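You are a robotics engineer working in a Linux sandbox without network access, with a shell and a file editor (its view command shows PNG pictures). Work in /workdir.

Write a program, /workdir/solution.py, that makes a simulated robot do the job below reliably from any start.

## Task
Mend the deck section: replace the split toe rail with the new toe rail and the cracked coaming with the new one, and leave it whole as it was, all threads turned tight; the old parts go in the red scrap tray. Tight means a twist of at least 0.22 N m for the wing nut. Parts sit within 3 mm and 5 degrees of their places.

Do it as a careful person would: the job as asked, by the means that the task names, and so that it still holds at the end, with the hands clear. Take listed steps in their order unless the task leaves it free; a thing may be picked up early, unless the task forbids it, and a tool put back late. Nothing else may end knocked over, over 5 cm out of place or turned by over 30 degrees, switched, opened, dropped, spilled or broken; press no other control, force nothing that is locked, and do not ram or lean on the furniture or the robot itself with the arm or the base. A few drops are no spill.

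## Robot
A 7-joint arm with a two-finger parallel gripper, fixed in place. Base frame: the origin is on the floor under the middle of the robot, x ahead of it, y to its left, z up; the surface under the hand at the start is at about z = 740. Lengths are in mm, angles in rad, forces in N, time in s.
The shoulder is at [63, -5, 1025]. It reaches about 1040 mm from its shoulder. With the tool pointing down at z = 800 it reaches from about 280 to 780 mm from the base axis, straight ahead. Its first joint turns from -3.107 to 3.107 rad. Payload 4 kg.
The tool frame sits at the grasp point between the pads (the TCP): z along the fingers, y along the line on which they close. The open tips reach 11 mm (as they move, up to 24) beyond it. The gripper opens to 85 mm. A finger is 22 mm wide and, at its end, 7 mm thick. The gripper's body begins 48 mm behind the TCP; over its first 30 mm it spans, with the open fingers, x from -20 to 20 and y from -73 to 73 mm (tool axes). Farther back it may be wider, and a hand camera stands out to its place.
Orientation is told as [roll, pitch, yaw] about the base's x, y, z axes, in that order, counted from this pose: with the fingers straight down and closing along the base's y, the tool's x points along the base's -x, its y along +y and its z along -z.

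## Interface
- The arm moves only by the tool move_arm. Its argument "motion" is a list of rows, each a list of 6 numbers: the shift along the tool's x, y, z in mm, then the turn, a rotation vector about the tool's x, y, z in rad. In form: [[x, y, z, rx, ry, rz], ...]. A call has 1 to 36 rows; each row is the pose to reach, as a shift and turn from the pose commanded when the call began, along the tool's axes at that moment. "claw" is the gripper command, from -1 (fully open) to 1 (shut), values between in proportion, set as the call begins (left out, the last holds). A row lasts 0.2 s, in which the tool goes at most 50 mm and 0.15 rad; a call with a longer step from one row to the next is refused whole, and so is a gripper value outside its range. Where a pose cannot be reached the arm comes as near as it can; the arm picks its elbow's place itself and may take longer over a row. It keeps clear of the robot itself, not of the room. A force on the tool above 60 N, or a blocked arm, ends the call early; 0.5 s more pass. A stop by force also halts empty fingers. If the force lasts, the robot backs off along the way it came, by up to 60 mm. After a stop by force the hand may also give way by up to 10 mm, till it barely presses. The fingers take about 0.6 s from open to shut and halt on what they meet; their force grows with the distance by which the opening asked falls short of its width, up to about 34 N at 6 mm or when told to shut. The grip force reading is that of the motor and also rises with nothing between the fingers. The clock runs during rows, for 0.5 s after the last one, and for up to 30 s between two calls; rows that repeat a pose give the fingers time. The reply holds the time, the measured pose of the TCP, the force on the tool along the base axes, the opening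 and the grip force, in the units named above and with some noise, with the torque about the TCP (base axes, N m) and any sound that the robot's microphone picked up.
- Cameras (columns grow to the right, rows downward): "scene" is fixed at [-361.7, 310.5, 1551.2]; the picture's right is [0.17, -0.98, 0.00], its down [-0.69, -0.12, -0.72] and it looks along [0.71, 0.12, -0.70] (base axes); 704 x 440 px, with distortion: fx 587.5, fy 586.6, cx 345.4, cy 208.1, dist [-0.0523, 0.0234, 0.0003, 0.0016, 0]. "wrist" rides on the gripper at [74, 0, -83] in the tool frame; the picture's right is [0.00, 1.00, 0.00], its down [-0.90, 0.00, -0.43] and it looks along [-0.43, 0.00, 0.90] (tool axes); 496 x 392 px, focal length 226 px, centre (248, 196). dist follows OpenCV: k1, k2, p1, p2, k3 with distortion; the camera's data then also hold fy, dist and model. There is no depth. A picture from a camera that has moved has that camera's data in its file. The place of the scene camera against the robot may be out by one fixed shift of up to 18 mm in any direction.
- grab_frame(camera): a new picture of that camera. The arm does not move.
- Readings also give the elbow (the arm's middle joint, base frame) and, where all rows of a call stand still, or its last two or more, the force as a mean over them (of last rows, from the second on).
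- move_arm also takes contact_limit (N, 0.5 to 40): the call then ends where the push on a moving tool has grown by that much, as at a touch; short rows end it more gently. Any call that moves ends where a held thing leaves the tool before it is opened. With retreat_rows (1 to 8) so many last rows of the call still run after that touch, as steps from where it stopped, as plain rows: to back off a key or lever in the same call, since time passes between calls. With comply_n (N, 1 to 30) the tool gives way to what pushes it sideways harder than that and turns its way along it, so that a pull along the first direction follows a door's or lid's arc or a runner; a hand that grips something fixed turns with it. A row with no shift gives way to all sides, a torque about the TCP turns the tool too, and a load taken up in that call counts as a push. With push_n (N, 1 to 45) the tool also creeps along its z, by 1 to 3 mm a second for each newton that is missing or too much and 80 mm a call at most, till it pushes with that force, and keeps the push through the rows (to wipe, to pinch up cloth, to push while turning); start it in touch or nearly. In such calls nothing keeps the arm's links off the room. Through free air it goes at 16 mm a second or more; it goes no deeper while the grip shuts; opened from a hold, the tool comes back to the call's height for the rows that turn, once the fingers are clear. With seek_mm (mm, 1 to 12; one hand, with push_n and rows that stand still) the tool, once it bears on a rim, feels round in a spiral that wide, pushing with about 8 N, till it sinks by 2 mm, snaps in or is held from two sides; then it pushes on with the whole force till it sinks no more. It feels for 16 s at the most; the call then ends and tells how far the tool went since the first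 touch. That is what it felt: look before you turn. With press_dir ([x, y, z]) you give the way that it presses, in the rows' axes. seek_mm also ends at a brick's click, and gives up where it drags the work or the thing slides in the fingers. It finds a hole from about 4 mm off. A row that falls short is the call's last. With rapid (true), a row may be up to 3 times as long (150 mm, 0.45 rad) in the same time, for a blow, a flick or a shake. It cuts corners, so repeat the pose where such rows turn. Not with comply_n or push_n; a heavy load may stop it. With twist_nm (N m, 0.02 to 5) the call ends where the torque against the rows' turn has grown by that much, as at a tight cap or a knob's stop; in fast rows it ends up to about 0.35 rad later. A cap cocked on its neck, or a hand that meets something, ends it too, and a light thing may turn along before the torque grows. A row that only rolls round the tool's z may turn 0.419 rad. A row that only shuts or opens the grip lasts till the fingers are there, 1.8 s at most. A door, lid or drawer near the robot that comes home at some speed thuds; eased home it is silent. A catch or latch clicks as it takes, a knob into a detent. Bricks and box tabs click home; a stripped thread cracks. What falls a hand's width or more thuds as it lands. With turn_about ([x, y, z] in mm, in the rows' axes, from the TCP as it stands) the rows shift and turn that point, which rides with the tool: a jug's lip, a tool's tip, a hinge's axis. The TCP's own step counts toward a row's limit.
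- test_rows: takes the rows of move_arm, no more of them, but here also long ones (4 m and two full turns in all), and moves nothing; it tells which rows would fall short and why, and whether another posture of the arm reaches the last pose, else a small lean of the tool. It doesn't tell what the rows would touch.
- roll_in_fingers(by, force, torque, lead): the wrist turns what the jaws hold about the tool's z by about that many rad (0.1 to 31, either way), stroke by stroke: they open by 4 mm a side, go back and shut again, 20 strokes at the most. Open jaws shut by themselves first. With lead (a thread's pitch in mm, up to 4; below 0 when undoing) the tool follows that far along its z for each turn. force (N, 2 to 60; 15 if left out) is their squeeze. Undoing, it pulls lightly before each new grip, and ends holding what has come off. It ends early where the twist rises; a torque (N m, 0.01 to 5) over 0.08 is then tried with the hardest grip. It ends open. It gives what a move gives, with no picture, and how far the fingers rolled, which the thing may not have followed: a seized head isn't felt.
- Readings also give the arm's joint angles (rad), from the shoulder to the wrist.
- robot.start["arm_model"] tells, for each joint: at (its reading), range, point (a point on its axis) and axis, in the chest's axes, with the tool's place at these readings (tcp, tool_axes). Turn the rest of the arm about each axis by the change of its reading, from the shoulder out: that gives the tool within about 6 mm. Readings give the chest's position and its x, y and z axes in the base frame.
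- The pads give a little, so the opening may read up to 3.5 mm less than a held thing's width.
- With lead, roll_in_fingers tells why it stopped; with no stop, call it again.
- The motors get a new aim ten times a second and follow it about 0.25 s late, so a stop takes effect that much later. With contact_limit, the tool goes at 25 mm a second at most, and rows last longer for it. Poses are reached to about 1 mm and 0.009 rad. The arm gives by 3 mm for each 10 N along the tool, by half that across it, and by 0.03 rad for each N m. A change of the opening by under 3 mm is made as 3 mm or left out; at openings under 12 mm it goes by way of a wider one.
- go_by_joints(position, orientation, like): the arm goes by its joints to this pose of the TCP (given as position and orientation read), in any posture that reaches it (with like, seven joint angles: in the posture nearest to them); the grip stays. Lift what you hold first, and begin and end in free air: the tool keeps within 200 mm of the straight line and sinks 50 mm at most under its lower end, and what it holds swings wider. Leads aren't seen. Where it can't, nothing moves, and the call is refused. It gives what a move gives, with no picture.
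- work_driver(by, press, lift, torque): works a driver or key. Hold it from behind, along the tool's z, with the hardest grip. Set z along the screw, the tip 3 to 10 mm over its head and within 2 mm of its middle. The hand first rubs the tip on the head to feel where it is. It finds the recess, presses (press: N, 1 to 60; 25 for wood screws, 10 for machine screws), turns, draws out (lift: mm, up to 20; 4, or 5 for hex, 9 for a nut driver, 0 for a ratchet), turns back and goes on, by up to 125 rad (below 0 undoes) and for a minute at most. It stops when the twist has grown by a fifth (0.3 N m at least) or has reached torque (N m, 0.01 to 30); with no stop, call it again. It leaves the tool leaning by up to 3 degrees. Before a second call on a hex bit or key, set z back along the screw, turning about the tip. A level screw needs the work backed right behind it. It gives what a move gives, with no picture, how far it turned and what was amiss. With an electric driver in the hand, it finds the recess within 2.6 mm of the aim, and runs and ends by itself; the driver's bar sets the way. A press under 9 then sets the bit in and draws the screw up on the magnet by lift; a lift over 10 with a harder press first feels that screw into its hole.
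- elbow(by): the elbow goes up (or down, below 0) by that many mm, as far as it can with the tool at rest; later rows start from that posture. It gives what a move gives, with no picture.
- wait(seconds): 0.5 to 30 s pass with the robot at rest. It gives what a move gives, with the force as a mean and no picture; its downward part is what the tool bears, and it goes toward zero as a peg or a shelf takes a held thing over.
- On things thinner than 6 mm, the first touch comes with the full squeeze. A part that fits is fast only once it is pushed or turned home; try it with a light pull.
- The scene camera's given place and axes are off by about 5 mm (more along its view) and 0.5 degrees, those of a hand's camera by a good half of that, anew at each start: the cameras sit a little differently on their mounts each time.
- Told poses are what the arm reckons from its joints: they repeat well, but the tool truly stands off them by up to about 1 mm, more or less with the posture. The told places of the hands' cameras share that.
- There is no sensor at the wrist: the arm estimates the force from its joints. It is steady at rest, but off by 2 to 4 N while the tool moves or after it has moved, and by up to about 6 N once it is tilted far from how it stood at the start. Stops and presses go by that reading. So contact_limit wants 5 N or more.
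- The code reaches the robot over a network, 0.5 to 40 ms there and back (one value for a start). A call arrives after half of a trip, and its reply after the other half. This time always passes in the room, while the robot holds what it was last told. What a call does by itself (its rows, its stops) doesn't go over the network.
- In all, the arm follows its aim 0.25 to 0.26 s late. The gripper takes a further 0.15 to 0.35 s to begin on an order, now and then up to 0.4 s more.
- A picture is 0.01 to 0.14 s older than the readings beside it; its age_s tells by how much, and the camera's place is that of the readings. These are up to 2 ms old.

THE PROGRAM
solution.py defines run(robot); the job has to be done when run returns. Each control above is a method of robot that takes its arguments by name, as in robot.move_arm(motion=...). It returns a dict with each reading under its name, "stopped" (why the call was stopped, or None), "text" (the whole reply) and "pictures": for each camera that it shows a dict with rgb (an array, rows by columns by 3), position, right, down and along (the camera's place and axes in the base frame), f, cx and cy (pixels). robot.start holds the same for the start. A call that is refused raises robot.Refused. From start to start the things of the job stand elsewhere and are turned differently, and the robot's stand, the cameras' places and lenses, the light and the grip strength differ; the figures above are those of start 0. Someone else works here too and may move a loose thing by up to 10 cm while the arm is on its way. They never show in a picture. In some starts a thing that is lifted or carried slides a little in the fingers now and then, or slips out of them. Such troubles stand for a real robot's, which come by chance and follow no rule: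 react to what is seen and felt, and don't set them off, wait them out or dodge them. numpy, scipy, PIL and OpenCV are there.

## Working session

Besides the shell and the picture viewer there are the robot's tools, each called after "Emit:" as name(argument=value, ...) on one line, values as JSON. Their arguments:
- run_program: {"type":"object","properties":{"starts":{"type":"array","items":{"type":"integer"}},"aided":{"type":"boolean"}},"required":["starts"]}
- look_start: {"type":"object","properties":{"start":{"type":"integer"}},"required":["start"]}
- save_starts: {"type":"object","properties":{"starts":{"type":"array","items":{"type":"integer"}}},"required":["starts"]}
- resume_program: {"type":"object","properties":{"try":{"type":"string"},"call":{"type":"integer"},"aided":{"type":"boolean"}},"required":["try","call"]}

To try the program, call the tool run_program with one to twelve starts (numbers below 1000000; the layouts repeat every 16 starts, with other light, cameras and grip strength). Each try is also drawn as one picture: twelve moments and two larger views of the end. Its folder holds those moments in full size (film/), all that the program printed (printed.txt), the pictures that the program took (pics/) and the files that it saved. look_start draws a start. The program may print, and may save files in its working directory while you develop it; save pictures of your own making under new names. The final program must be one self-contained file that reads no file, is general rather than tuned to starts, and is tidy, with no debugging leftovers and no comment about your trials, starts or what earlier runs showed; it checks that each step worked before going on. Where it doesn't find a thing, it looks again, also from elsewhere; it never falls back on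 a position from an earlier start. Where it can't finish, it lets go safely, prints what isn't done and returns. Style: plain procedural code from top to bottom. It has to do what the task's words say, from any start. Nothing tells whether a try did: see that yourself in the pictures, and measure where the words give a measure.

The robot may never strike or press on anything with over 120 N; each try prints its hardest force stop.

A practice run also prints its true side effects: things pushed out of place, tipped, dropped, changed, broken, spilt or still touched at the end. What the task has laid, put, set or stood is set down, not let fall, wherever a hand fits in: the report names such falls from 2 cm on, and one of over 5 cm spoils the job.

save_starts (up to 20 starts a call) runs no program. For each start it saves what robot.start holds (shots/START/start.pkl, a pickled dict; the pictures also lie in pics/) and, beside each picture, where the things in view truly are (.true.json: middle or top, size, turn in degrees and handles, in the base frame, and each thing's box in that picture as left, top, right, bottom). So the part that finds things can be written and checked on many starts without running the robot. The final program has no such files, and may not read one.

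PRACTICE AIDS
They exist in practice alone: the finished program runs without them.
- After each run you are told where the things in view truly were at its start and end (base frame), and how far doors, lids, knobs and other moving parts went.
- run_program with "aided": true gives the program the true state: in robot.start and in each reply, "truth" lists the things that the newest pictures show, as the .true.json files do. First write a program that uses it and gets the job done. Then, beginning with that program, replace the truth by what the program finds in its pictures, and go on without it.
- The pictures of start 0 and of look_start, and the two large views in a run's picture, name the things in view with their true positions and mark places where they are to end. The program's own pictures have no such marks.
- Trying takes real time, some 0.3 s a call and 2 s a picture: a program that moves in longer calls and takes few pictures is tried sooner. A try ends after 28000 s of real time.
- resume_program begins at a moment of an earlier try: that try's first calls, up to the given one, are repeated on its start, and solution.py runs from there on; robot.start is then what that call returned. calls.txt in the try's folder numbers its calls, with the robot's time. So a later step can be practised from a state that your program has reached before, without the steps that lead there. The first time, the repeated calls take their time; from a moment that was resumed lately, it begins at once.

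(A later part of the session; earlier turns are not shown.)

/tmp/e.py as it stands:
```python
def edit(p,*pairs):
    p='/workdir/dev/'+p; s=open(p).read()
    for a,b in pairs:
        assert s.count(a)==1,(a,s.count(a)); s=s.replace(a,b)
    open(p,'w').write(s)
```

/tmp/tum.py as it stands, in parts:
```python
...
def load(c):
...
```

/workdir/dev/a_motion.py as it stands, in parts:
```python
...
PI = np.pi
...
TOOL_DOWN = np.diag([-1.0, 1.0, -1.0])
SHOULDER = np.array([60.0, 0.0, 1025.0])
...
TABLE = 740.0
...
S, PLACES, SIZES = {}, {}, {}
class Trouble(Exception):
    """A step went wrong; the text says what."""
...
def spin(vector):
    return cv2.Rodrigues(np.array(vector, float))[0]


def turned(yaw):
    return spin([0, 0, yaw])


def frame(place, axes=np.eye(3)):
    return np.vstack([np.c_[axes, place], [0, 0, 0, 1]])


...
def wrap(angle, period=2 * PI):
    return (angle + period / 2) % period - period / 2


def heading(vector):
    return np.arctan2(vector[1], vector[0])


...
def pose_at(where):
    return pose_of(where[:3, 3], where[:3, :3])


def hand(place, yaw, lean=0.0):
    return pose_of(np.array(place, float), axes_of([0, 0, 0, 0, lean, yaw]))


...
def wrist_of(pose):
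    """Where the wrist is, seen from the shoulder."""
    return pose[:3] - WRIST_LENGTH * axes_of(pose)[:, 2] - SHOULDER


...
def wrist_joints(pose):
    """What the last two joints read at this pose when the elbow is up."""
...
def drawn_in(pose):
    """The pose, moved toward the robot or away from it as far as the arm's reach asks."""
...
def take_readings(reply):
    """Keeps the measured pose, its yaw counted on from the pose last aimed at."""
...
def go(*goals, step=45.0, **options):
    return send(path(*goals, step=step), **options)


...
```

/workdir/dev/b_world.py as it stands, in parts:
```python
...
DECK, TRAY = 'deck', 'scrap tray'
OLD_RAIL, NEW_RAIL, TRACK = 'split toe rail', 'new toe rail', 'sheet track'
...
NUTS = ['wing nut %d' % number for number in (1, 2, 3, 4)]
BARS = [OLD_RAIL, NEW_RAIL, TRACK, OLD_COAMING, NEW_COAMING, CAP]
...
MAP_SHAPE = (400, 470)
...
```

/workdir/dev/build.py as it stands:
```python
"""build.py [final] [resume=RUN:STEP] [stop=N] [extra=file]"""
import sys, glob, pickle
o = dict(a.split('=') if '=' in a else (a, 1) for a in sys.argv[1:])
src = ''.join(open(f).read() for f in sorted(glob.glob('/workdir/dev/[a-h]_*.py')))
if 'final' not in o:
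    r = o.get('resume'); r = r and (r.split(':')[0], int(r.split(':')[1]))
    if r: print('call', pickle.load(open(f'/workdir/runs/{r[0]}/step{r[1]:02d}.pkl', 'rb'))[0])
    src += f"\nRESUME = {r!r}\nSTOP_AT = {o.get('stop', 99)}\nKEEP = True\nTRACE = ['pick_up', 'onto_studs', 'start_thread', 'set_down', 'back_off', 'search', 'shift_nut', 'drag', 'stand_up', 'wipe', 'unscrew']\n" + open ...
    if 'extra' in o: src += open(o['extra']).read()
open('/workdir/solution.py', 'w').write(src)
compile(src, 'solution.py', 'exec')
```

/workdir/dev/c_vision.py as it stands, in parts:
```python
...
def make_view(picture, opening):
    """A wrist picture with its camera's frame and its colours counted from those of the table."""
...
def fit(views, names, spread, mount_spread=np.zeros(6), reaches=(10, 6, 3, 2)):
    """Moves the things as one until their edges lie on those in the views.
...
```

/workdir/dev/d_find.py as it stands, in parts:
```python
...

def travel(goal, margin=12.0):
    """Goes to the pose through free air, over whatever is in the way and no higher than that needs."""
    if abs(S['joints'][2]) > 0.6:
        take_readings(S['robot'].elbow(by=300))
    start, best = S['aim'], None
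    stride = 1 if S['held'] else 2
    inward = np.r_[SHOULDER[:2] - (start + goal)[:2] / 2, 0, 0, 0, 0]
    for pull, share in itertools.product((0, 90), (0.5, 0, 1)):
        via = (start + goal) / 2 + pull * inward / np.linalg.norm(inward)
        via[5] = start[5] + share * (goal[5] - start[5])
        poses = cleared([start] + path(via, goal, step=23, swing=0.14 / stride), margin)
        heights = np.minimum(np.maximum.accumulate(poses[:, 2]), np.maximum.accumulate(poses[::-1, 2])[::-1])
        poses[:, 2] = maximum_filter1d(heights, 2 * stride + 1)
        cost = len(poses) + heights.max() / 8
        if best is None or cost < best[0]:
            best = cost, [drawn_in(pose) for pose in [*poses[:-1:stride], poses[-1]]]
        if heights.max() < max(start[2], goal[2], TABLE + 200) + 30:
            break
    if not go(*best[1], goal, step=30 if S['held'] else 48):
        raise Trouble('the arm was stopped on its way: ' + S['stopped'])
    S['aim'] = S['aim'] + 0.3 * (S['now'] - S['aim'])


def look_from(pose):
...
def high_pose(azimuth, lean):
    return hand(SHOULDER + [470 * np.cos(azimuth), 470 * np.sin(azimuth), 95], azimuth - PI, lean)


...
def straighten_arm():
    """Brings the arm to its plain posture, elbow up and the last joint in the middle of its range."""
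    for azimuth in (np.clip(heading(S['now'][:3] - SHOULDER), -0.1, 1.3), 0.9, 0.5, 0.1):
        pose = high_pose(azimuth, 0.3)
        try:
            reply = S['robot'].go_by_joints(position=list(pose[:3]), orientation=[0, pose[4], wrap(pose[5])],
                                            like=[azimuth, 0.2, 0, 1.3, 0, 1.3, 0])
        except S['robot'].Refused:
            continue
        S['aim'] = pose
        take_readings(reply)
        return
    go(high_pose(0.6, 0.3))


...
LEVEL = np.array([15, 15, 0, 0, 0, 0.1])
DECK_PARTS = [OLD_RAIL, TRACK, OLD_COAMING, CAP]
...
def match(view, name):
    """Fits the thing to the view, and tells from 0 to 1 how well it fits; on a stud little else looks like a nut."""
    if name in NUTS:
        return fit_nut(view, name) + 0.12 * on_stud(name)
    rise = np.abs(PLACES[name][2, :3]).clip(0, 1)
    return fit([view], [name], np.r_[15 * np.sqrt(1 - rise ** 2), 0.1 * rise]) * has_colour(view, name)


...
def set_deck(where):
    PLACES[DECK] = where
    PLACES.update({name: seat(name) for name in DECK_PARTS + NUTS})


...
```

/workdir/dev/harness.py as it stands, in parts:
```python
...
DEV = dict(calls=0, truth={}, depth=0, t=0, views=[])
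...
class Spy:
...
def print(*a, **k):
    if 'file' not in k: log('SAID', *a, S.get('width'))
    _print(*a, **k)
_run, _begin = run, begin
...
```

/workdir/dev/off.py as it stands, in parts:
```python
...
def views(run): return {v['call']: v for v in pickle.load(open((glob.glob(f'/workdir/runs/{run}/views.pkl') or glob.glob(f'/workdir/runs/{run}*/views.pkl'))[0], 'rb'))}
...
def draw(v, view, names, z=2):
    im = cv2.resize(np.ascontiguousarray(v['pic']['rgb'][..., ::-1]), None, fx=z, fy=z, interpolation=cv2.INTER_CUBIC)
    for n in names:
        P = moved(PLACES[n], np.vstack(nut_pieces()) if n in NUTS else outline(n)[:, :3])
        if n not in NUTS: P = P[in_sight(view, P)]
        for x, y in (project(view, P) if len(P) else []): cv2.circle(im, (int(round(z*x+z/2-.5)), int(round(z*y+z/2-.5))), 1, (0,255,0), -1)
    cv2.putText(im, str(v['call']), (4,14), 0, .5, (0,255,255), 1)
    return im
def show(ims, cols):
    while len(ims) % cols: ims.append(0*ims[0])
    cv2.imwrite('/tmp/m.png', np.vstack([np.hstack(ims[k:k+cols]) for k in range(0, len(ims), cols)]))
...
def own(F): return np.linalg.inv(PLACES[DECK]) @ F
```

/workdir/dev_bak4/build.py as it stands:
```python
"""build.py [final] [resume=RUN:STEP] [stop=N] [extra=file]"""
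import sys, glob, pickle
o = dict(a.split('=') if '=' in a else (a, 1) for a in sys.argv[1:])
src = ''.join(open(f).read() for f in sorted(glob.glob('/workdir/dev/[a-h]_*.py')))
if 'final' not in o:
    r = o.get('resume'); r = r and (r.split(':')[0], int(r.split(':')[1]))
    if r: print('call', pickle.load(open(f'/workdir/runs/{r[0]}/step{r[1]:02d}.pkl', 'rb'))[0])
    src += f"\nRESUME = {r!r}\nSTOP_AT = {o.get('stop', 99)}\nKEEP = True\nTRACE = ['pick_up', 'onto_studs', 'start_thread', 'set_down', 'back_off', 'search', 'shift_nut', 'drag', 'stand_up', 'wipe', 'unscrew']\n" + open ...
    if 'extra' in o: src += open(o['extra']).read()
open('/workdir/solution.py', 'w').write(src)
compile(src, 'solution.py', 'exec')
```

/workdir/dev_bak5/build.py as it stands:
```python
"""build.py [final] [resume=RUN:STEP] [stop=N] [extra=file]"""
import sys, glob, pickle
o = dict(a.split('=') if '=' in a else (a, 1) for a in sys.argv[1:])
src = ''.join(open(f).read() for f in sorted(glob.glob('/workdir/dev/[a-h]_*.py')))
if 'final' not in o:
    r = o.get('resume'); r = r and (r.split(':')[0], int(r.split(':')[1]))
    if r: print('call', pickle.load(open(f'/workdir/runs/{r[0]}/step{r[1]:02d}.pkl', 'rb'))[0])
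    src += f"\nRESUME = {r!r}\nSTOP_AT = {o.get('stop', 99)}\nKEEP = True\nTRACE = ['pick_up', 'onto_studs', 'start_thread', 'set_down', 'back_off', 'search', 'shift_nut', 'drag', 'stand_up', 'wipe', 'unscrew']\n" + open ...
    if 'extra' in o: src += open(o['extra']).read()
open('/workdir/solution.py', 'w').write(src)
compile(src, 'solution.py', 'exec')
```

View /tmp/m.png

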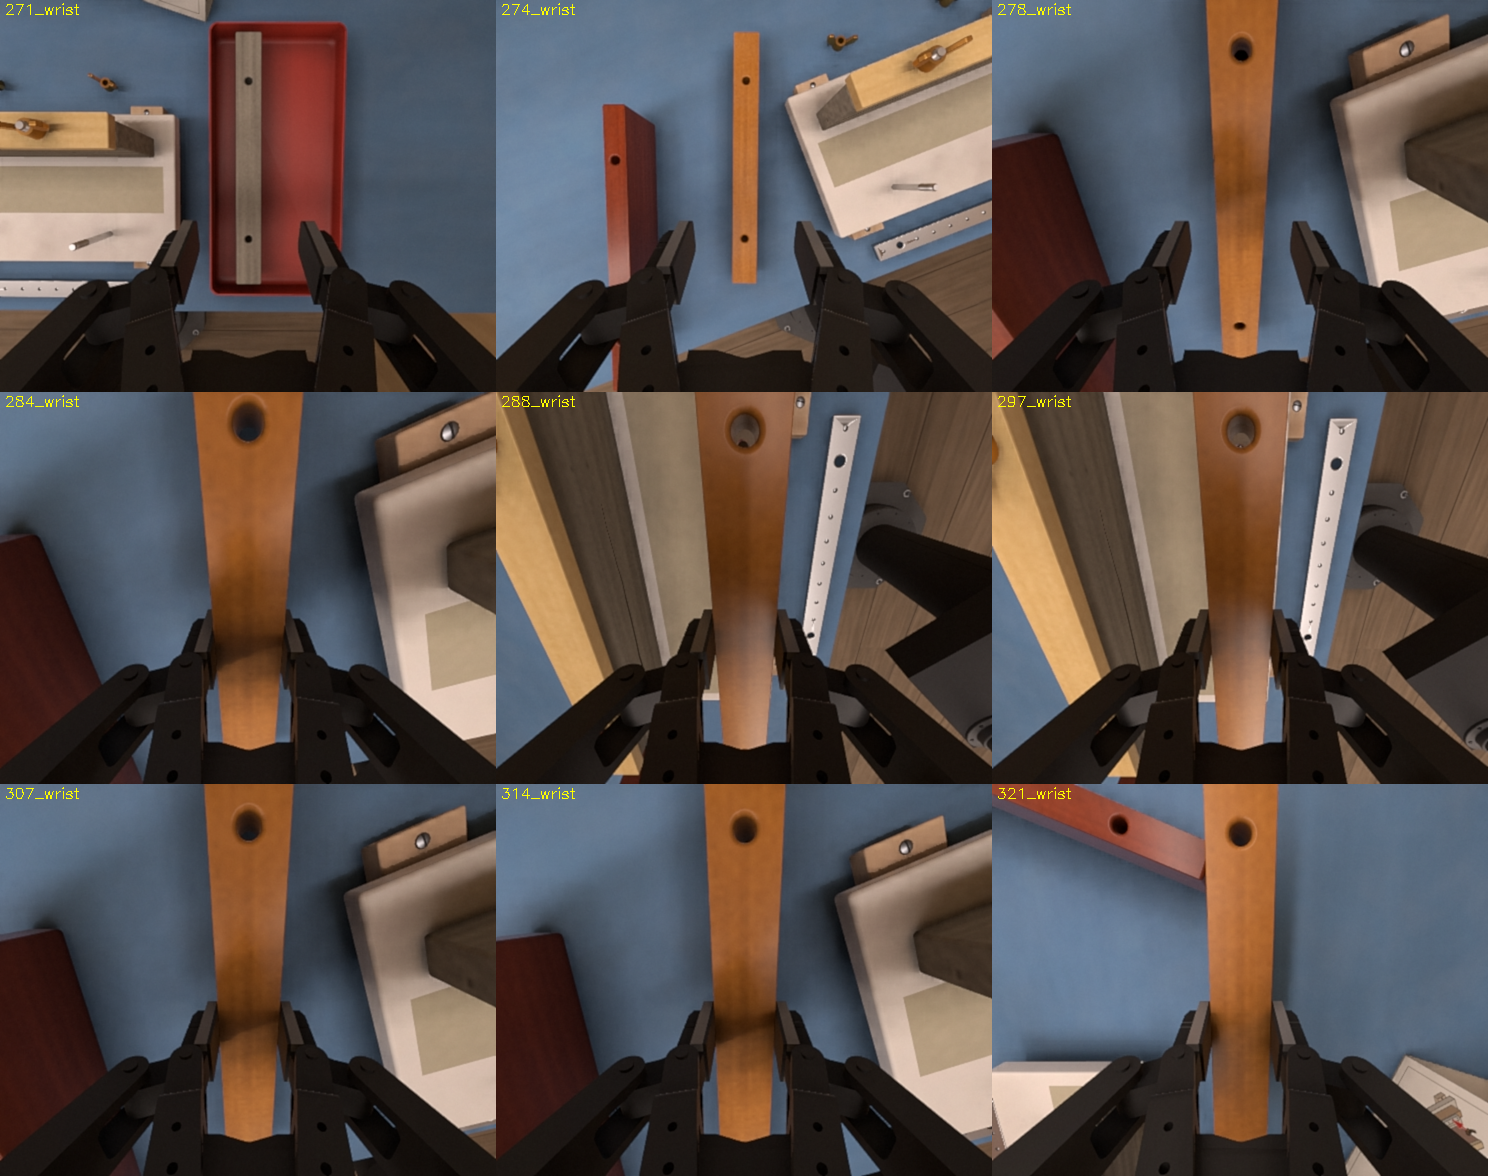

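```bash
cd /workdir; cat > /tmp/o87.py <<'E'
exec(open('/workdir/dev/off.py').read())
import json
from PIL import Image
def pic(run, n):
    d = json.load(open(f'/workdir/runs/{run}/pics/{n:03d}_wrist.json'))
    d['rgb'] = np.array(Image.open(f'/workdir/runs/{run}/pics/{n:03d}_wrist.png').convert('RGB'))
    return d
R='051_start87'
S.update(mount=np.zeros(6), clutter=np.full(MAP_SHAPE, TABLE), table=np.ones(MAP_SHAPE, np.uint8), held=None, rested={}, fallen=set())
D = frame([471.7,259.6,761], turned(-PI/4)) @ frame([0,57,0])
set_deck(D)
close=[make_view(pic(R,n),85) for n in (16,19,23,27)]
print(fit(close,[DECK]+DECK_PARTS,LEVEL,np.r_[3,3,7,[0.006]*3],(10,8,6,4,3,2,2)), S['mount'], PLACES[DECK][:3,3]-D[:3,3])
set_deck(PLACES[DECK])
p0=pic(R,0)
ax=np.array([p0['right'],p0['down'],p0['along']]).T
cam0=frame(p0['position'],ax)
print(cam0)
for n in (OLD_RAIL,TRACK,NUTS[0],NUTS[1]): del PLACES[n]
PLACES[NEW_RAIL]=frame([358,515,759],turned(np.radians(23)))
for n in (274,278):
    v=make_view(pic(R,n),56); print(n, match(v,NEW_RAIL), PLACES[NEW_RAIL][:3,3], np.degrees(heading(PLACES[NEW_RAIL][:,0])))
E
cat > /tmp/o87b.py <<'E'
exec(open('/tmp/o87.py').read())
eye=frame([74,0,-83],np.array([[0,1,0],[-.9026,0,-.4305],[-.4305,0,.9026]]).T)
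ims=[]
for n in (284,288,297,307,314,321,329):
    p=pic(R,n); v=make_view(p,31.5)
    T=v['camera']@np.linalg.inv(eye)
    out=[]
    for tip in (0,.1,-.1,.2,-.2):
      for dz in (0,8):
        PLACES[NEW_RAIL]=T@frame([0,0,16+dz],TOOL_DOWN@spin([0,tip,0]))
        q=fit([v],[NEW_RAIL],[10,1,6,0,0.1,0.01],reaches=(16,10,6,3,2))
        L=np.linalg.inv(T)@PLACES[NEW_RAIL]
        out.append((round(q,2),tuple(L[:3,3].round(1)),round(Rotation.from_matrix(TOOL_DOWN@L[:3,:3]).as_rotvec()[1],3), PLACES[NEW_RAIL]))
    b=max(out,key=lambda o:o[0]); PLACES[NEW_RAIL]=b[3]
    print(n,pose_at(T),b[0],np.array(b[1]),b[2], 'own',own(b[3])[:3,3], 'worldtilt', b[3][2,0].round(3))
    ims.append(draw(dict(pic=p,call=n),v,[NEW_RAIL],1))
show(ims,4)
E
python /tmp/o87b.py; grep -n "STEP 4" -A16 runs/049_start71/log.txt | cut -c1-170
```

```text
0.9461254612546125 [-0.08  0.86  1.67 -0.   -0.   -0.  ] [-0.06  0.92  0.  ]
[[   0.      0.9     0.43  264.2 ]
 [   1.     -0.      0.    159.5 ]
 [   0.      0.43   -0.9  1221.7 ]
 [   0.      0.      0.      1.  ]]
274 1.0 [357.84 516.41 759.  ] 22.666712874837476
278 1.0 [358.55 516.28 759.  ] 22.670273074077315
284 [368.92 520.45 799.02  -0.    -0.    -2.75] 0.0 [ 0. -0. 16.] -0.0 own [-256.38   54.48   22.02] worldtilt 0.0
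288 [479.27 250.91 908.35   0.    -0.    -3.93] 0.0 [ 0.  0. 16.] -0.0 own [ 12.06 -58.42 131.35] worldtilt 0.003
297 [481.15 249.97 908.32  -0.     0.    -3.93] 0.0 [-0.  0. 16.] -0.0 own [ 14.13 -57.71 131.32] worldtilt -0.001
307 [369.7  521.98 810.58  -0.01   0.06  -2.75] 0.0 [ 0.  0. 16.] -0.0 own [-256.58   57.11   33.61] worldtilt -0.065
314 [367.3  520.91 811.75   0.     0.14  -2.75] 0.0 [ 0. -0. 16.] 0.0 own [-256.97   55.74   34.91] worldtilt -0.14
321 [435.52 615.22 890.63   0.     0.22  -0.79] 0.0 [-0.  0. 16.] 0.0 own [-279.67  168.69  114.02] worldtilt -0.22
329 [440.3  618.9  890.99   0.     0.29  -0.79] 0.21 [-5.8  0.1 35.6] -0.313 own [-280.02  174.78   94.27] worldtilt 0.021
52: 225    402  === STEP 4 fit_bar new toe rail
53- 228    407  fit new toe rail q 1.00 at [-261.2   42.9   -2. ] yaw 67 up 1.00 err [-0.1 -0.1  0. ] -0.7 tilt 0 
54- 228    407  plan_grasp new toe rail shift [10.  0. 16.] lean 0.00 open 56.0 twist -0.6 -1.3 endlean 0.00 
55- 228    407  > pick_up new toe rail
56- 232    411   fit new toe rail q 1.00 at [-261.1   43.5   -2. ] yaw 67 up 1.00 err [0.4 0.1 0. ] -0.7 tilt 0 
57- 238    417   in hand new toe rail True n 1 q 1.00 at [-261.3   43.5   18. ] yaw 67 up 1.00 err [ 0.4  0.3 -0. ] 0.2 tilt 0
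58- 238    417  > onto_studs new toe rail
59- 241    423   in hand new toe rail True n 1 q 1.00 at [  0.  -57.7 127. ] yaw 0 up 1.00 err [0.2 0.1 3. ] 0.2 tilt 0
60- 244    427   lower new toe rail short 0.1 w 31.9  at [ -0.  -57.5  91.1] yaw 0 up 1.00 err [0.2 0.4 3.1] 0.1 tilt 0 
61- 245    430   lower new toe rail short 10.8 w 31.9 touch at [  0.2 -56.5  42.7] yaw 0 up 1.00 err [ 0.4 -0.   2.7] -0.0 tilt 0 
62- 250    435  fit new toe rail q 1.00 at [ -0.2 -57.6  40. ] yaw 0 up 1.00 err [ 0.7 -0.4  0. ] -0.0 tilt 0 
63- 250    435  === STEP 5 fit_bar sheet track
64- 253    438  fit sheet track q 1.00 at [  -0.8 -146.4  -16. ] yaw -0 up 1.00 err [-0.6 -0.8  0. ] -0.3 tilt 0 
65- 253    438  plan_grasp sheet track shift [10.   0.  20.5] lean 0.00 open 48.0 twist -1.3 -1.3 endlean 0.00 
66- 253    438  > pick_up sheet track
67- 257    442   fit sheet track q 0.84 at [  -0.9 -146.   -16. ] yaw -0 up 1.00 err [-0.8 -0.4  0. ] -0.3 tilt 0 
68- 263    448   in hand sheet track True n 1 q 0.71 at [  -0.9 -146.4    3.7] yaw -0 up 1.00 err [-0.  -0.1 -0.3] -0.2 tilt 0
```

```bash
cd /workdir; sed -i 's/frame(\[0,0,16+dz\]/frame([-12,0,16+dz]/' /tmp/o87b.py; python /tmp/o87b.py | tail -7
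```

```text
284 [368.92 520.45 799.02  -0.    -0.    -2.75] 1.0 [-11.8   0.2  20.8] -0.004 own [-260.74   43.5    17.27] worldtilt 0.004
288 [479.27 250.91 908.35   0.    -0.    -3.93] 1.0 [-11.4   0.1  34.2] 0.045 own [  0.57 -58.57 113.19] worldtilt -0.042
297 [481.15 249.97 908.32  -0.     0.    -3.93] 1.0 [-12.7   0.7  29.5] -0.015 own [  1.41 -58.39 117.78] worldtilt 0.013
307 [369.7  521.98 810.58  -0.01   0.06  -2.75] 1.0 [-13.    0.1  32. ] -0.079 own [-261.16   46.09   16.78] worldtilt 0.014
314 [367.3  520.91 811.75   0.     0.14  -2.75] 1.0 [-13.6   0.1  31.9] -0.162 own [-261.16   45.35   17.3 ] worldtilt 0.021
321 [435.52 615.22 890.63   0.     0.22  -0.79] 1.0 [-14.2   0.3  32.3] -0.23 own [-269.38  169.     94.95] worldtilt 0.008
329 [440.3  618.9  890.99   0.     0.29  -0.79] 1.0 [-15.5   0.2  32.5] -0.313 own [-269.88  174.8    94.38] worldtilt 0.021
```

View /tmp/m.png

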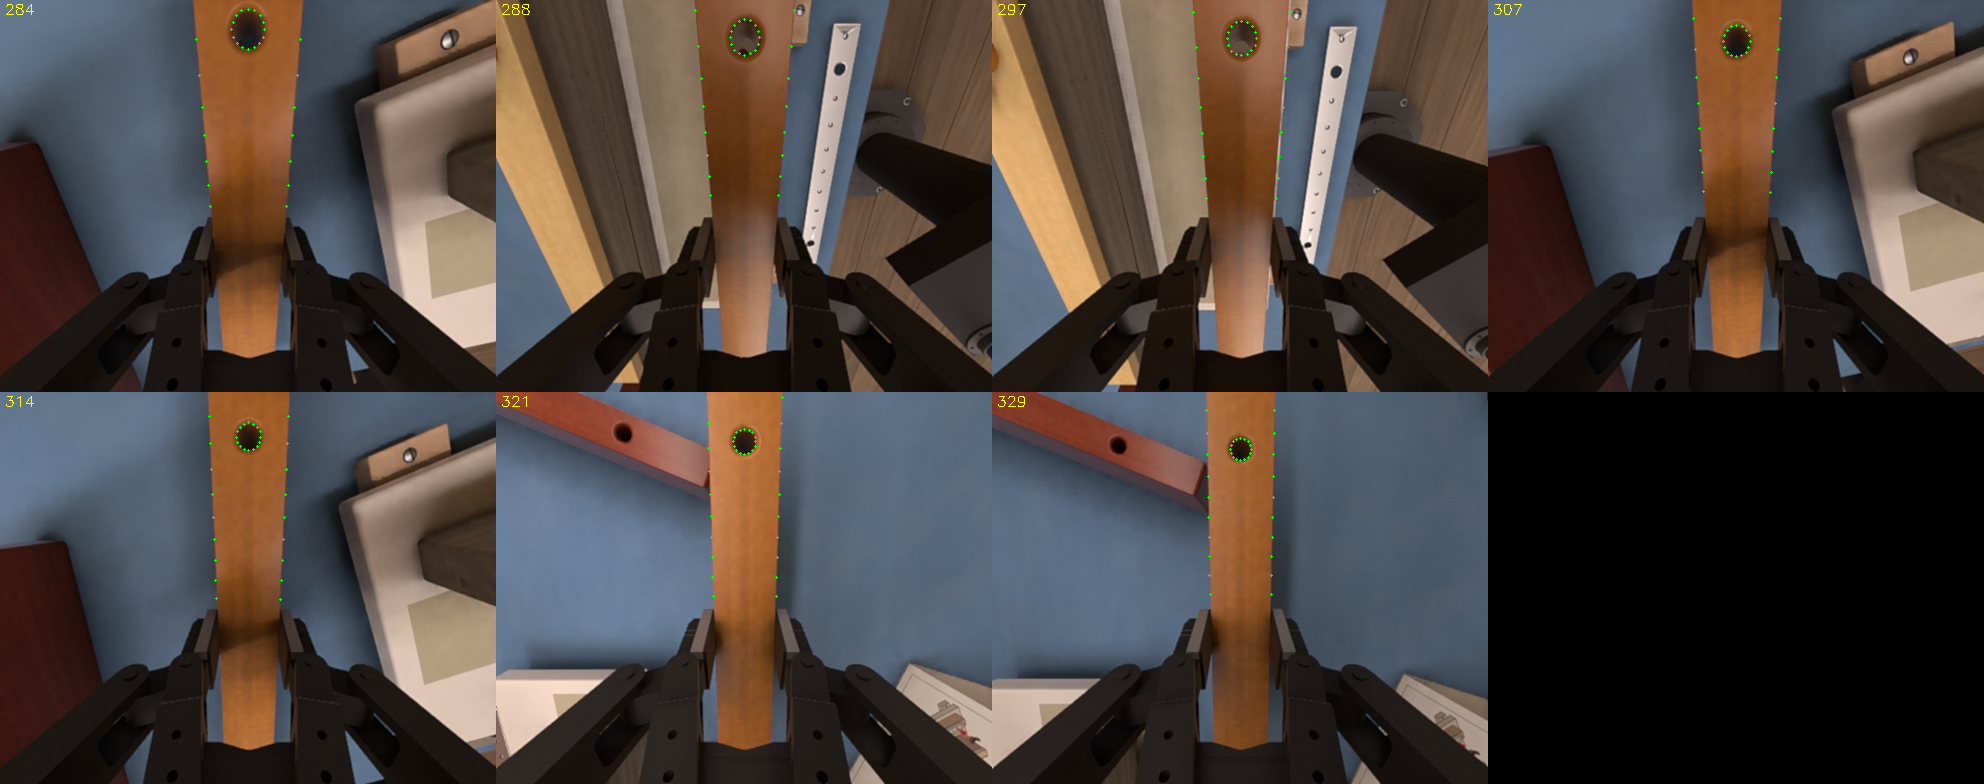

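```bash
cd /workdir; cat > solution.py <<'E'
def run(robot):
    s = robot.start
    print(s['position'], s['orientation'], s['joint angles'], s['elbow'])
    print([j['range'] for j in s['arm_model']['joints']] if 'arm_model' in s else list(s))
    r = robot.move_arm(motion=[[0,0,0,0,0,0]])
    print(r['text'])
    for row in ([0,0,-40,0,0,0],[40,0,0,0,0,0],[-40,0,0,0,0,0],[0,40,0,0,0,0],[0,-40,0,0,0,0]):
        print(row, robot.test_rows(motion=[row])['text'])
E
cat runs/051_start88/pics/208_wrist.json | tr -d ' \n'; echo; sed -n 150,176p runs/051_start88/calls.txt
```

```text
{"position":[165.5,518.5,923.0],"right":[0.7083,-0.7059,0.0014],"down":[-0.7053,-0.7076,0.0442],"along":[-0.0301,-0.0323,-0.999],"f":225.8,"cx":248.0,"cy":196.0,"age_s":0.031}
150 297.9 s move_arm
151 298.6 s move_arm
152 300.7 s move_arm
153 303.4 s move_arm
154 304.7 s move_arm
155 307.3 s move_arm
156 308.1 s move_arm
157 308.8 s move_arm
158 310.3 s move_arm
159 313.7 s move_arm
160 315.0 s move_arm
161 317.7 s move_arm
162 318.4 s move_arm
163 320.1 s move_arm
164 323.3 s elbow
165 326.3 s move_arm
166 327.0 s move_arm
167 329.6 s move_arm
168 330.7 s move_arm
169 331.4 s move_arm
170 335.9 s move_arm
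171 336.6 s move_arm
172 336.6 s grab_frame
173 337.7 s move_arm
174 338.8 s move_arm
175 339.5 s move_arm
176 340.4 s move_arm
```

Emit:
resume_program(try="051_start88", call=173)

```text
start 88: the program crashed; ended at 338 s after 0 calls; force stops 0; side effects: none; picture: runs/052_start88/film.png
truly, at the start (base frame, mm): new toe rail middle [325.0, 671.0, 759.0], turned 38.0 degrees; sheet track middle [366.0, 366.0, 825.0], turned -45.0 degrees; new coaming middle [218.0, 755.0, 782.0], turned 23.0 degrees; coaming cap middle [443.0, 443.0, 872.0], turned -45.0 degrees; wing nut middle [295.0, 436.0, 840.0], turned -45.0 degrees; wing nut middle [436.0, 295.0, 840.0], turned -45.0 degrees; wing nut middle [373.0, 514.0, 888.0], turned -45.0 degrees; wing nut middle [514.0, 373.0, 888.0], turned -45.0 degrees; split toe rail middle [366.0, 366.0, 801.0], turned -45.0 degrees; cracked coaming middle [443.0, 443.0, 824.0], turned -45.0 degrees; red scrap tray top [654.0, 209.0, 744.0], turned -45.0 degrees
truly, at the end (base frame, mm): new toe rail middle [325.0, 671.0, 759.0], turned 38.0 degrees; sheet track middle [366.0, 366.0, 825.0], turned -45.0 degrees; new coaming middle [218.0, 755.0, 782.0], turned 23.0 degrees; coaming cap middle [443.0, 443.0, 872.0], turned -45.0 degrees; wing nut middle [177.0, 529.0, 751.0], turned 112.0 degrees; wing nut middle [566.0, 455.0, 751.0], turned 112.0 degrees; wing nut middle [373.0, 514.0, 888.0], turned -45.0 degrees; wing nut middle [514.0, 373.0, 888.0], turned -45.0 degrees; split toe rail middle [366.0, 366.0, 801.0], turned -45.0 degrees; cracked coaming middle [443.0, 443.0, 824.0], turned -45.0 degrees; red scrap tray top [654.0, 209.0, 744.0], turned -45.0 degrees
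[139.4, 492.6, 812.3] [-0.002, 0.401, -2.356] [1.979, 0.675, 0.572, 1.995, -0.264, 0.265, -0.536] [-40.0, 247.1, 1350.9]
Traceback (most recent call last):
  File "solution.py", line 4, in run
    print([j['range'] for j in s['arm_model']['joints']] if 'arm_model' in s else list(s))
                               ~~~~~~~~~~~~~~^^^^^^^^^^
KeyError: 'joints'
```

View /workdir/runs/051_start88/film.png

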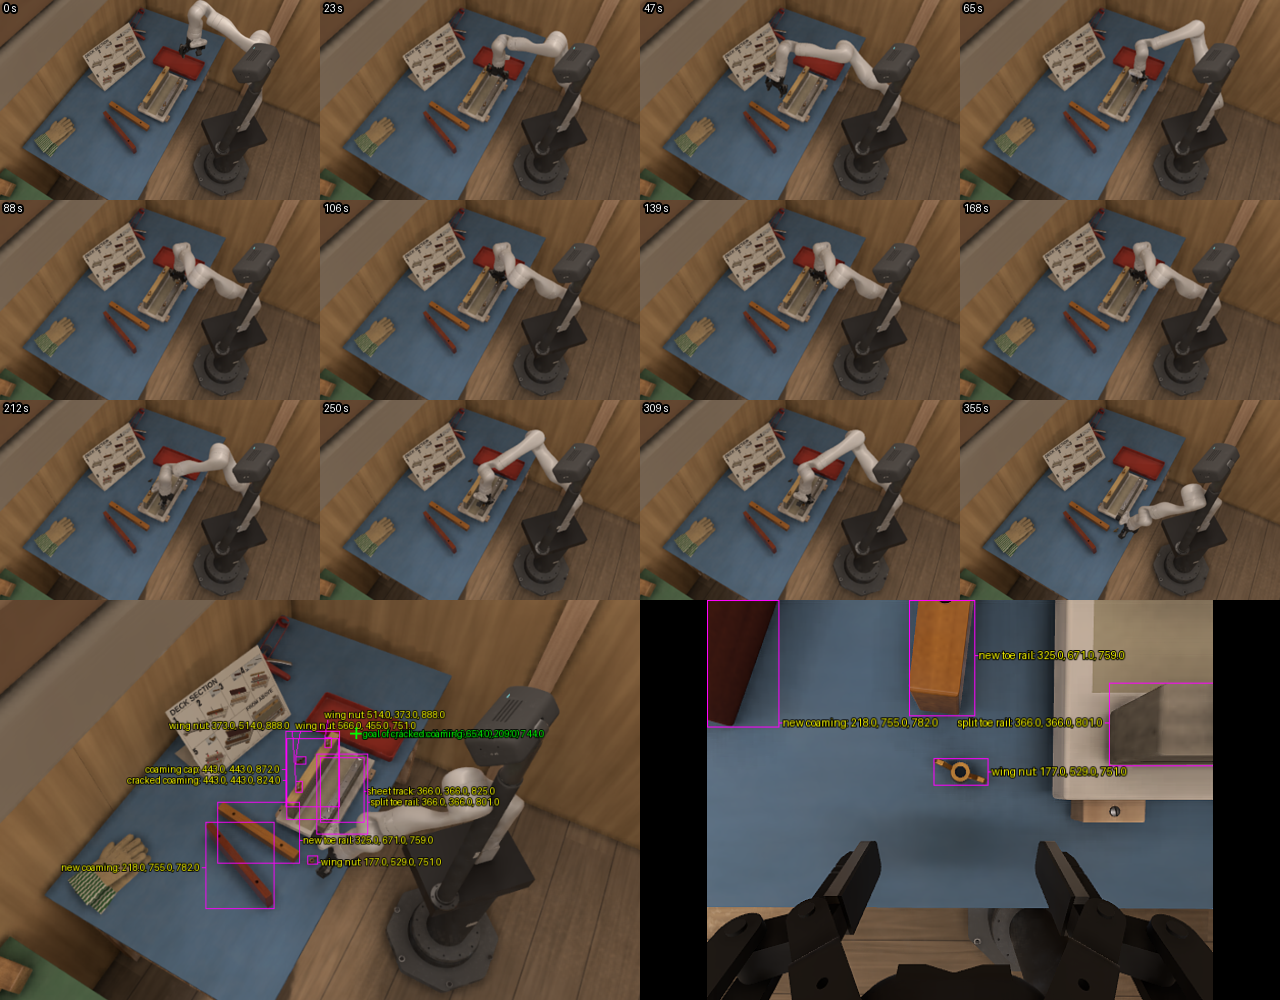

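```bash
cd /workdir; cat > solution.py <<'E'
def run(robot):
    s = robot.start
    print(s['position'], s['orientation'], s['joint angles'], s['elbow'])
    r = robot.move_arm(motion=[[0,0,0,0,0,0]])
    for row in ([0,0,-40,0,0,0],[40,0,0,0,0,0],[-40,0,0,0,0,0],[0,40,0,0,0,0],[0,-40,0,0,0,0]):
        print(row, robot.test_rows(motion=[row])['text'])
    r = robot.move_arm(motion=[[-18,0,-45,0,0,0]]); print(r['text'][:500], r['joint angles'], r['elbow'])
    r = robot.elbow(by=300); print(r['text'][:300], r['joint angles'], r['elbow'])
    r = robot.elbow(by=-100); print(r['text'][:300], r['joint angles'], r['elbow'])
E
```

```text
(no output)
```

Emit:
resume_program(try="051_start88", call=173)

```text
start 88: the program ran to its end; ended at 341 s after 9 calls; force stops 0; side effects: none; picture: runs/053_start88/film.png
truly, at the start (base frame, mm): new toe rail middle [325.0, 671.0, 759.0], turned 38.0 degrees; sheet track middle [366.0, 366.0, 825.0], turned -45.0 degrees; new coaming middle [218.0, 755.0, 782.0], turned 23.0 degrees; coaming cap middle [443.0, 443.0, 872.0], turned -45.0 degrees; wing nut middle [295.0, 436.0, 840.0], turned -45.0 degrees; wing nut middle [436.0, 295.0, 840.0], turned -45.0 degrees; wing nut middle [373.0, 514.0, 888.0], turned -45.0 degrees; wing nut middle [514.0, 373.0, 888.0], turned -45.0 degrees; split toe rail middle [366.0, 366.0, 801.0], turned -45.0 degrees; cracked coaming middle [443.0, 443.0, 824.0], turned -45.0 degrees; red scrap tray top [654.0, 209.0, 744.0], turned -45.0 degrees
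truly, at the end (base frame, mm): new toe rail middle [325.0, 671.0, 759.0], turned 38.0 degrees; sheet track middle [366.0, 366.0, 825.0], turned -45.0 degrees; new coaming middle [218.0, 755.0, 782.0], turned 23.0 degrees; coaming cap middle [443.0, 443.0, 872.0], turned -45.0 degrees; wing nut middle [177.0, 529.0, 751.0], turned 112.0 degrees; wing nut middle [566.0, 455.0, 751.0], turned 112.0 degrees; wing nut middle [373.0, 514.0, 888.0], turned -45.0 degrees; wing nut middle [514.0, 373.0, 888.0], turned -45.0 degrees; split toe rail middle [366.0, 366.0, 801.0], turned -45.0 degrees; cracked coaming middle [443.0, 443.0, 824.0], turned -45.0 degrees; red scrap tray top [654.0, 209.0, 744.0], turned -45.0 degrees
[139.4, 492.6, 812.3] [-0.002, 0.401, -2.356] [1.979, 0.675, 0.572, 1.995, -0.264, 0.265, -0.536] [-40.0, 247.1, 1350.9]
[0, 0, -40, 0, 0, 0] would fall short: row 1 (row 1: the arm would meet the robot's body; short by 40.0 mm and 0.0 rad; another posture of the arm reaches the last pose)
[40, 0, 0, 0, 0, 0] every row is in reach
[-40, 0, 0, 0, 0, 0] would fall short: row 1 (row 1: the arm would meet the robot's body; short by 36.0 mm and 0.0 rad; another posture of the arm reaches the last pose)
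[0, 40, 0, 0, 0, 0] would fall short: row 1 (row 1: the arm would meet the robot's body; short by 39.0 mm and 0.0 rad; another posture of the arm reaches the last pose)
[0, -40, 0, 0, 0, 0] would fall short: row 1 (row 1: the arm would meet the robot's body; short by 20.0 mm and 0.0 rad; another posture of the arm reaches the last pose)
t: 339.3
position: [139.4, 492.6, 812.3]
orientation: [-0.002, 0.401, -2.356]
force: [0.6, -0.3, -1.1]
ft_torque: [0.26, -0.08, 0.06]
gripper_width: 43.7
grip_force: 0.1
joint angles: [1.979, 0.675, 0.572, 1.995, -0.264, 0.265, -0.536]
elbow: [-40.0, 247.1, 1350.9]
out of reach, approached as far as the arm can: row 1 (row 1: the arm would meet the robot's body; short by 48.0 mm and 0.0 rad)
joints allow a turn about the tool's z of: [0.175, 0.0]
chest position: [-0.1, 0.2, 1024.8]
chest axes: [ [1.979, 0.675, 0.572, 1.995, -0.264, 0.265, -0.536] [-40.0, 247.1, 1350.9]
t: 340.1
position: [139.4, 492.6, 812.3]
orientation: [-0.002, 0.401, -2.356]
force: [0.6, -0.3, -1.0]
ft_torque: [0.25, -0.07, 0.06]
gripper_width: 43.7
grip_force: 0.0
joint angles: [1.979, 0.675, 0.572, 1.995, -0.264, 0.265, -0.536]
elbow: [-40.0, 247.1, 1350.9]
out of reach, approached as far as [1.979, 0.675, 0.572, 1.995, -0.264, 0.265, -0.536] [-40.0, 247.1, 1350.9]
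t: 340.9
position: [139.4, 492.6, 812.3]
orientation: [-0.002, 0.401, -2.356]
force: [0.7, -0.5, -0.9]
ft_torque: [0.28, -0.07, 0.07]
gripper_width: 43.7
grip_force: 0.1
joint angles: [1.979, 0.675, 0.572, 1.995, -0.264, 0.265, -0.536]
elbow: [-40.0, 247.1, 1350.9]
out of reach, approached as far as [1.979, 0.675, 0.572, 1.995, -0.264, 0.265, -0.536] [-40.0, 247.1, 1350.9]
```

```bash
cd /workdir; python - <<'E'
exec(open('/tmp/e.py').read())
edit('d_find.py',
('''def travel(goal, margin=12.0):
    """Goes to the pose through free air, over whatever is in the way and no higher than that needs."""
    if abs(S['joints'][2]) > 0.6:
        take_readings(S['robot'].elbow(by=300))
    start, best = S['aim'], None
''','''def route_to(goal, margin):
    """Poses that lead to this one through free air, over whatever is in the way and no higher than that needs."""
    start, best = S['aim'], None
'''),
('''            break
    if not go(*best[1], goal, step=30 if S['held'] else 48):
        raise Trouble('the arm was stopped on its way: ' + S['stopped'])
    S['aim'] = S['aim'] + 0.3 * (S['now'] - S['aim'])
''','''            break
    return best[1]


def by_joints(pose):
    """Goes to the pose by the joints, into the arm's plain posture with the elbow up; tells whether it could."""
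    try:
        reply = S['robot'].go_by_joints(position=list(pose[:3]), orientation=[*pose[3:5], wrap(pose[5])],
                                        like=[heading(wrist_of(pose)), 0.2, 0, 1.3, 0, *wrist_joints(pose)])
    except S['robot'].Refused:
        return False
    S['aim'] = pose
    take_readings(reply)
    return True


def free_arm():
    """Takes the arm up and out of a posture in which its own body is in its way; tells whether it could."""
    outward = turned(heading(S['aim'][:3] - SHOULDER))
    return any(by_joints(drawn_in(S['aim'] + np.r_[outward @ shift, 0, 0, 0]))
               for shift in ((30, 0, 120), (80, 0, 180), (60, -80, 180), (60, 80, 180)))


def travel(goal, margin=12.0):
    """Goes to the pose through free air, changing the arm's posture where that is needed."""
    if abs(S['joints'][2]) > 0.6:
        take_readings(S['robot'].elbow(by=300))
    for _ in range(2):
        if go(*route_to(goal, margin), goal, step=30 if S['held'] else 48):
            S['aim'] = S['aim'] + 0.3 * (S['now'] - S['aim'])
            return
        stopped = S['stopped']
        if stopped != 'out of reach' or not free_arm():
            break
    raise Trouble('the arm was stopped on its way: ' + stopped)
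'''),
('''    for azimuth in (np.clip(heading(S['now'][:3] - SHOULDER), -0.1, 1.3), 0.9, 0.5, 0.1):
        pose = high_pose(azimuth, 0.3)
        try:
            reply = S['robot'].go_by_joints(position=list(pose[:3]), orientation=[0, pose[4], wrap(pose[5])],
                                            like=[azimuth, 0.2, 0, 1.3, 0, 1.3, 0])
        except S['robot'].Refused:
            continue
        S['aim'] = pose
        take_readings(reply)
        return
    go(high_pose(0.6, 0.3))
''','''    azimuths = (np.clip(heading(S['now'][:3] - SHOULDER), -0.1, 1.3), 0.9, 0.5, 0.1)
    if not any(by_joints(high_pose(azimuth, 0.3)) for azimuth in azimuths):
        go(high_pose(0.6, 0.3))
'''))
E
cat > /tmp/x88.py <<'E'

def run(robot):
    _begin(Spy(robot))
    print(wrist_joints(high_pose(0.6, 0.3)), wrist_joints(S['aim']))
    set_deck(frame([366,366,761], turned(-PI/4)) @ frame([0,57,0]))
    look = S['aim'].copy()
    travel(hand([330, 330, 1000], -2.3, 0.3))
    for a in DEV['arm']: print(a[1:7])
    DEV['arm'].clear()
    travel(look)
    travel(hand([330, 330, 1000], -2.3, 0.3))
    for a in DEV['arm']: print(a[1:7])
E
python dev/build.py extra=/tmp/x88.py
```

```text
(no output)
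```

Emit:
resume_program(try="051_start88", call=173)

```text
start 88: the program ran to its end; ended at 348 s after 5 calls; force stops 0; side effects: none; picture: runs/054_start88/film.png
truly, at the start (base frame, mm): new toe rail middle [325.0, 671.0, 759.0], turned 38.0 degrees; sheet track middle [366.0, 366.0, 825.0], turned -45.0 degrees; new coaming middle [218.0, 755.0, 782.0], turned 23.0 degrees; coaming cap middle [443.0, 443.0, 872.0], turned -45.0 degrees; wing nut middle [295.0, 436.0, 840.0], turned -45.0 degrees; wing nut middle [436.0, 295.0, 840.0], turned -45.0 degrees; wing nut middle [373.0, 514.0, 888.0], turned -45.0 degrees; wing nut middle [514.0, 373.0, 888.0], turned -45.0 degrees; split toe rail middle [366.0, 366.0, 801.0], turned -45.0 degrees; cracked coaming middle [443.0, 443.0, 824.0], turned -45.0 degrees; red scrap tray top [654.0, 209.0, 744.0], turned -45.0 degrees
truly, at the end (base frame, mm): new toe rail middle [325.0, 671.0, 759.0], turned 38.0 degrees; sheet track middle [366.0, 366.0, 825.0], turned -45.0 degrees; new coaming middle [218.0, 755.0, 782.0], turned 23.0 degrees; coaming cap middle [443.0, 443.0, 872.0], turned -45.0 degrees; wing nut middle [177.0, 529.0, 751.0], turned 112.0 degrees; wing nut middle [566.0, 455.0, 751.0], turned 112.0 degrees; wing nut middle [373.0, 514.0, 888.0], turned -45.0 degrees; wing nut middle [514.0, 373.0, 888.0], turned -45.0 degrees; split toe rail middle [366.0, 366.0, 801.0], turned -45.0 degrees; cracked coaming middle [443.0, 443.0, 824.0], turned -45.0 degrees; red scrap tray top [654.0, 209.0, 744.0], turned -45.0 degrees; red scrap tray middle [654.0, 209.0, 757.0], turned -45.0 degrees
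(np.float64(1.1919234288816325), np.float64(0.0)) (np.float64(0.375094893836453), np.float64(-1.5849831949618953))
('move_arm', 338.4, [139.4, 492.6, 812.3], [-0.002, 0.401, -2.356], [1.979, 0.675, 0.572, 1.995, -0.264, 0.265, -0.536], [-40.0, 247.1, 1350.9])
('go_by_joints', 341.2, [144.1, 522.2, 932.7], [-0.003, 0.4, -2.358], [1.625, 0.449, 0.079, 1.756, 0.384, 0.681, -1.042], [56.0, 182.9, 1404.0])
('move_arm', 343.3, [330.4, 329.6, 1000.1], [-0.004, 0.298, -2.3], [0.939, 0.134, 0.056, 1.92, 0.003, 0.791, -0.045], [98.0, 43.0, 1442.1])
('move_arm', 345.7, [139.7, 493.5, 812.1], [-0.004, 0.4, -2.358], [1.773, 0.63, 0.272, 1.984, 0.44, 0.281, -1.197], [15.0, 246.0, 1364.1])
('move_arm', 348.2, [329.4, 329.6, 999.8], [0.0, 0.298, -2.299], [0.927, 0.134, 0.037, 1.922, 0.014, 0.789, -0.056], [98.0, 41.9, 1442.0])
```

```bash
cd /workdir; cat > /tmp/inhand.py <<'E'
exec(open('/workdir/dev/off.py').read())
import os
out=[]
for f in sorted(glob.glob('/workdir/runs/0[45]*/views.pkl')):
    try: V=pickle.load(open(f,'rb'))
    except Exception: continue
    for v in V:
        n=v['held']
        if n in BARS and v['truth'] and v.get('sizes') and any(t['name']==n and 'centre' in t for t in v['truth']):
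            v['run']=f.split('/')[-2]; out.append(v)
print(len(out)); pickle.dump(out,open('/tmp/inhand.pkl','wb'))
print([t for t in out[0]['truth'] if t['name']==out[0]['held']])
E
python /tmp/inhand.py; ls -la /tmp/inhand.pkl
```

```text
429
[{'name': 'sheet track', 'centre': [296.0, 366.0, 863.0], 'size': [270.0, 24.0, 10.0], 'yaw': -45.0, 'tilt': 0, 'foot_top_z': [858.0, 868.0]}]
-rw-r--r-- 1 agent agent 251547781 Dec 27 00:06 /tmp/inhand.pkl
```

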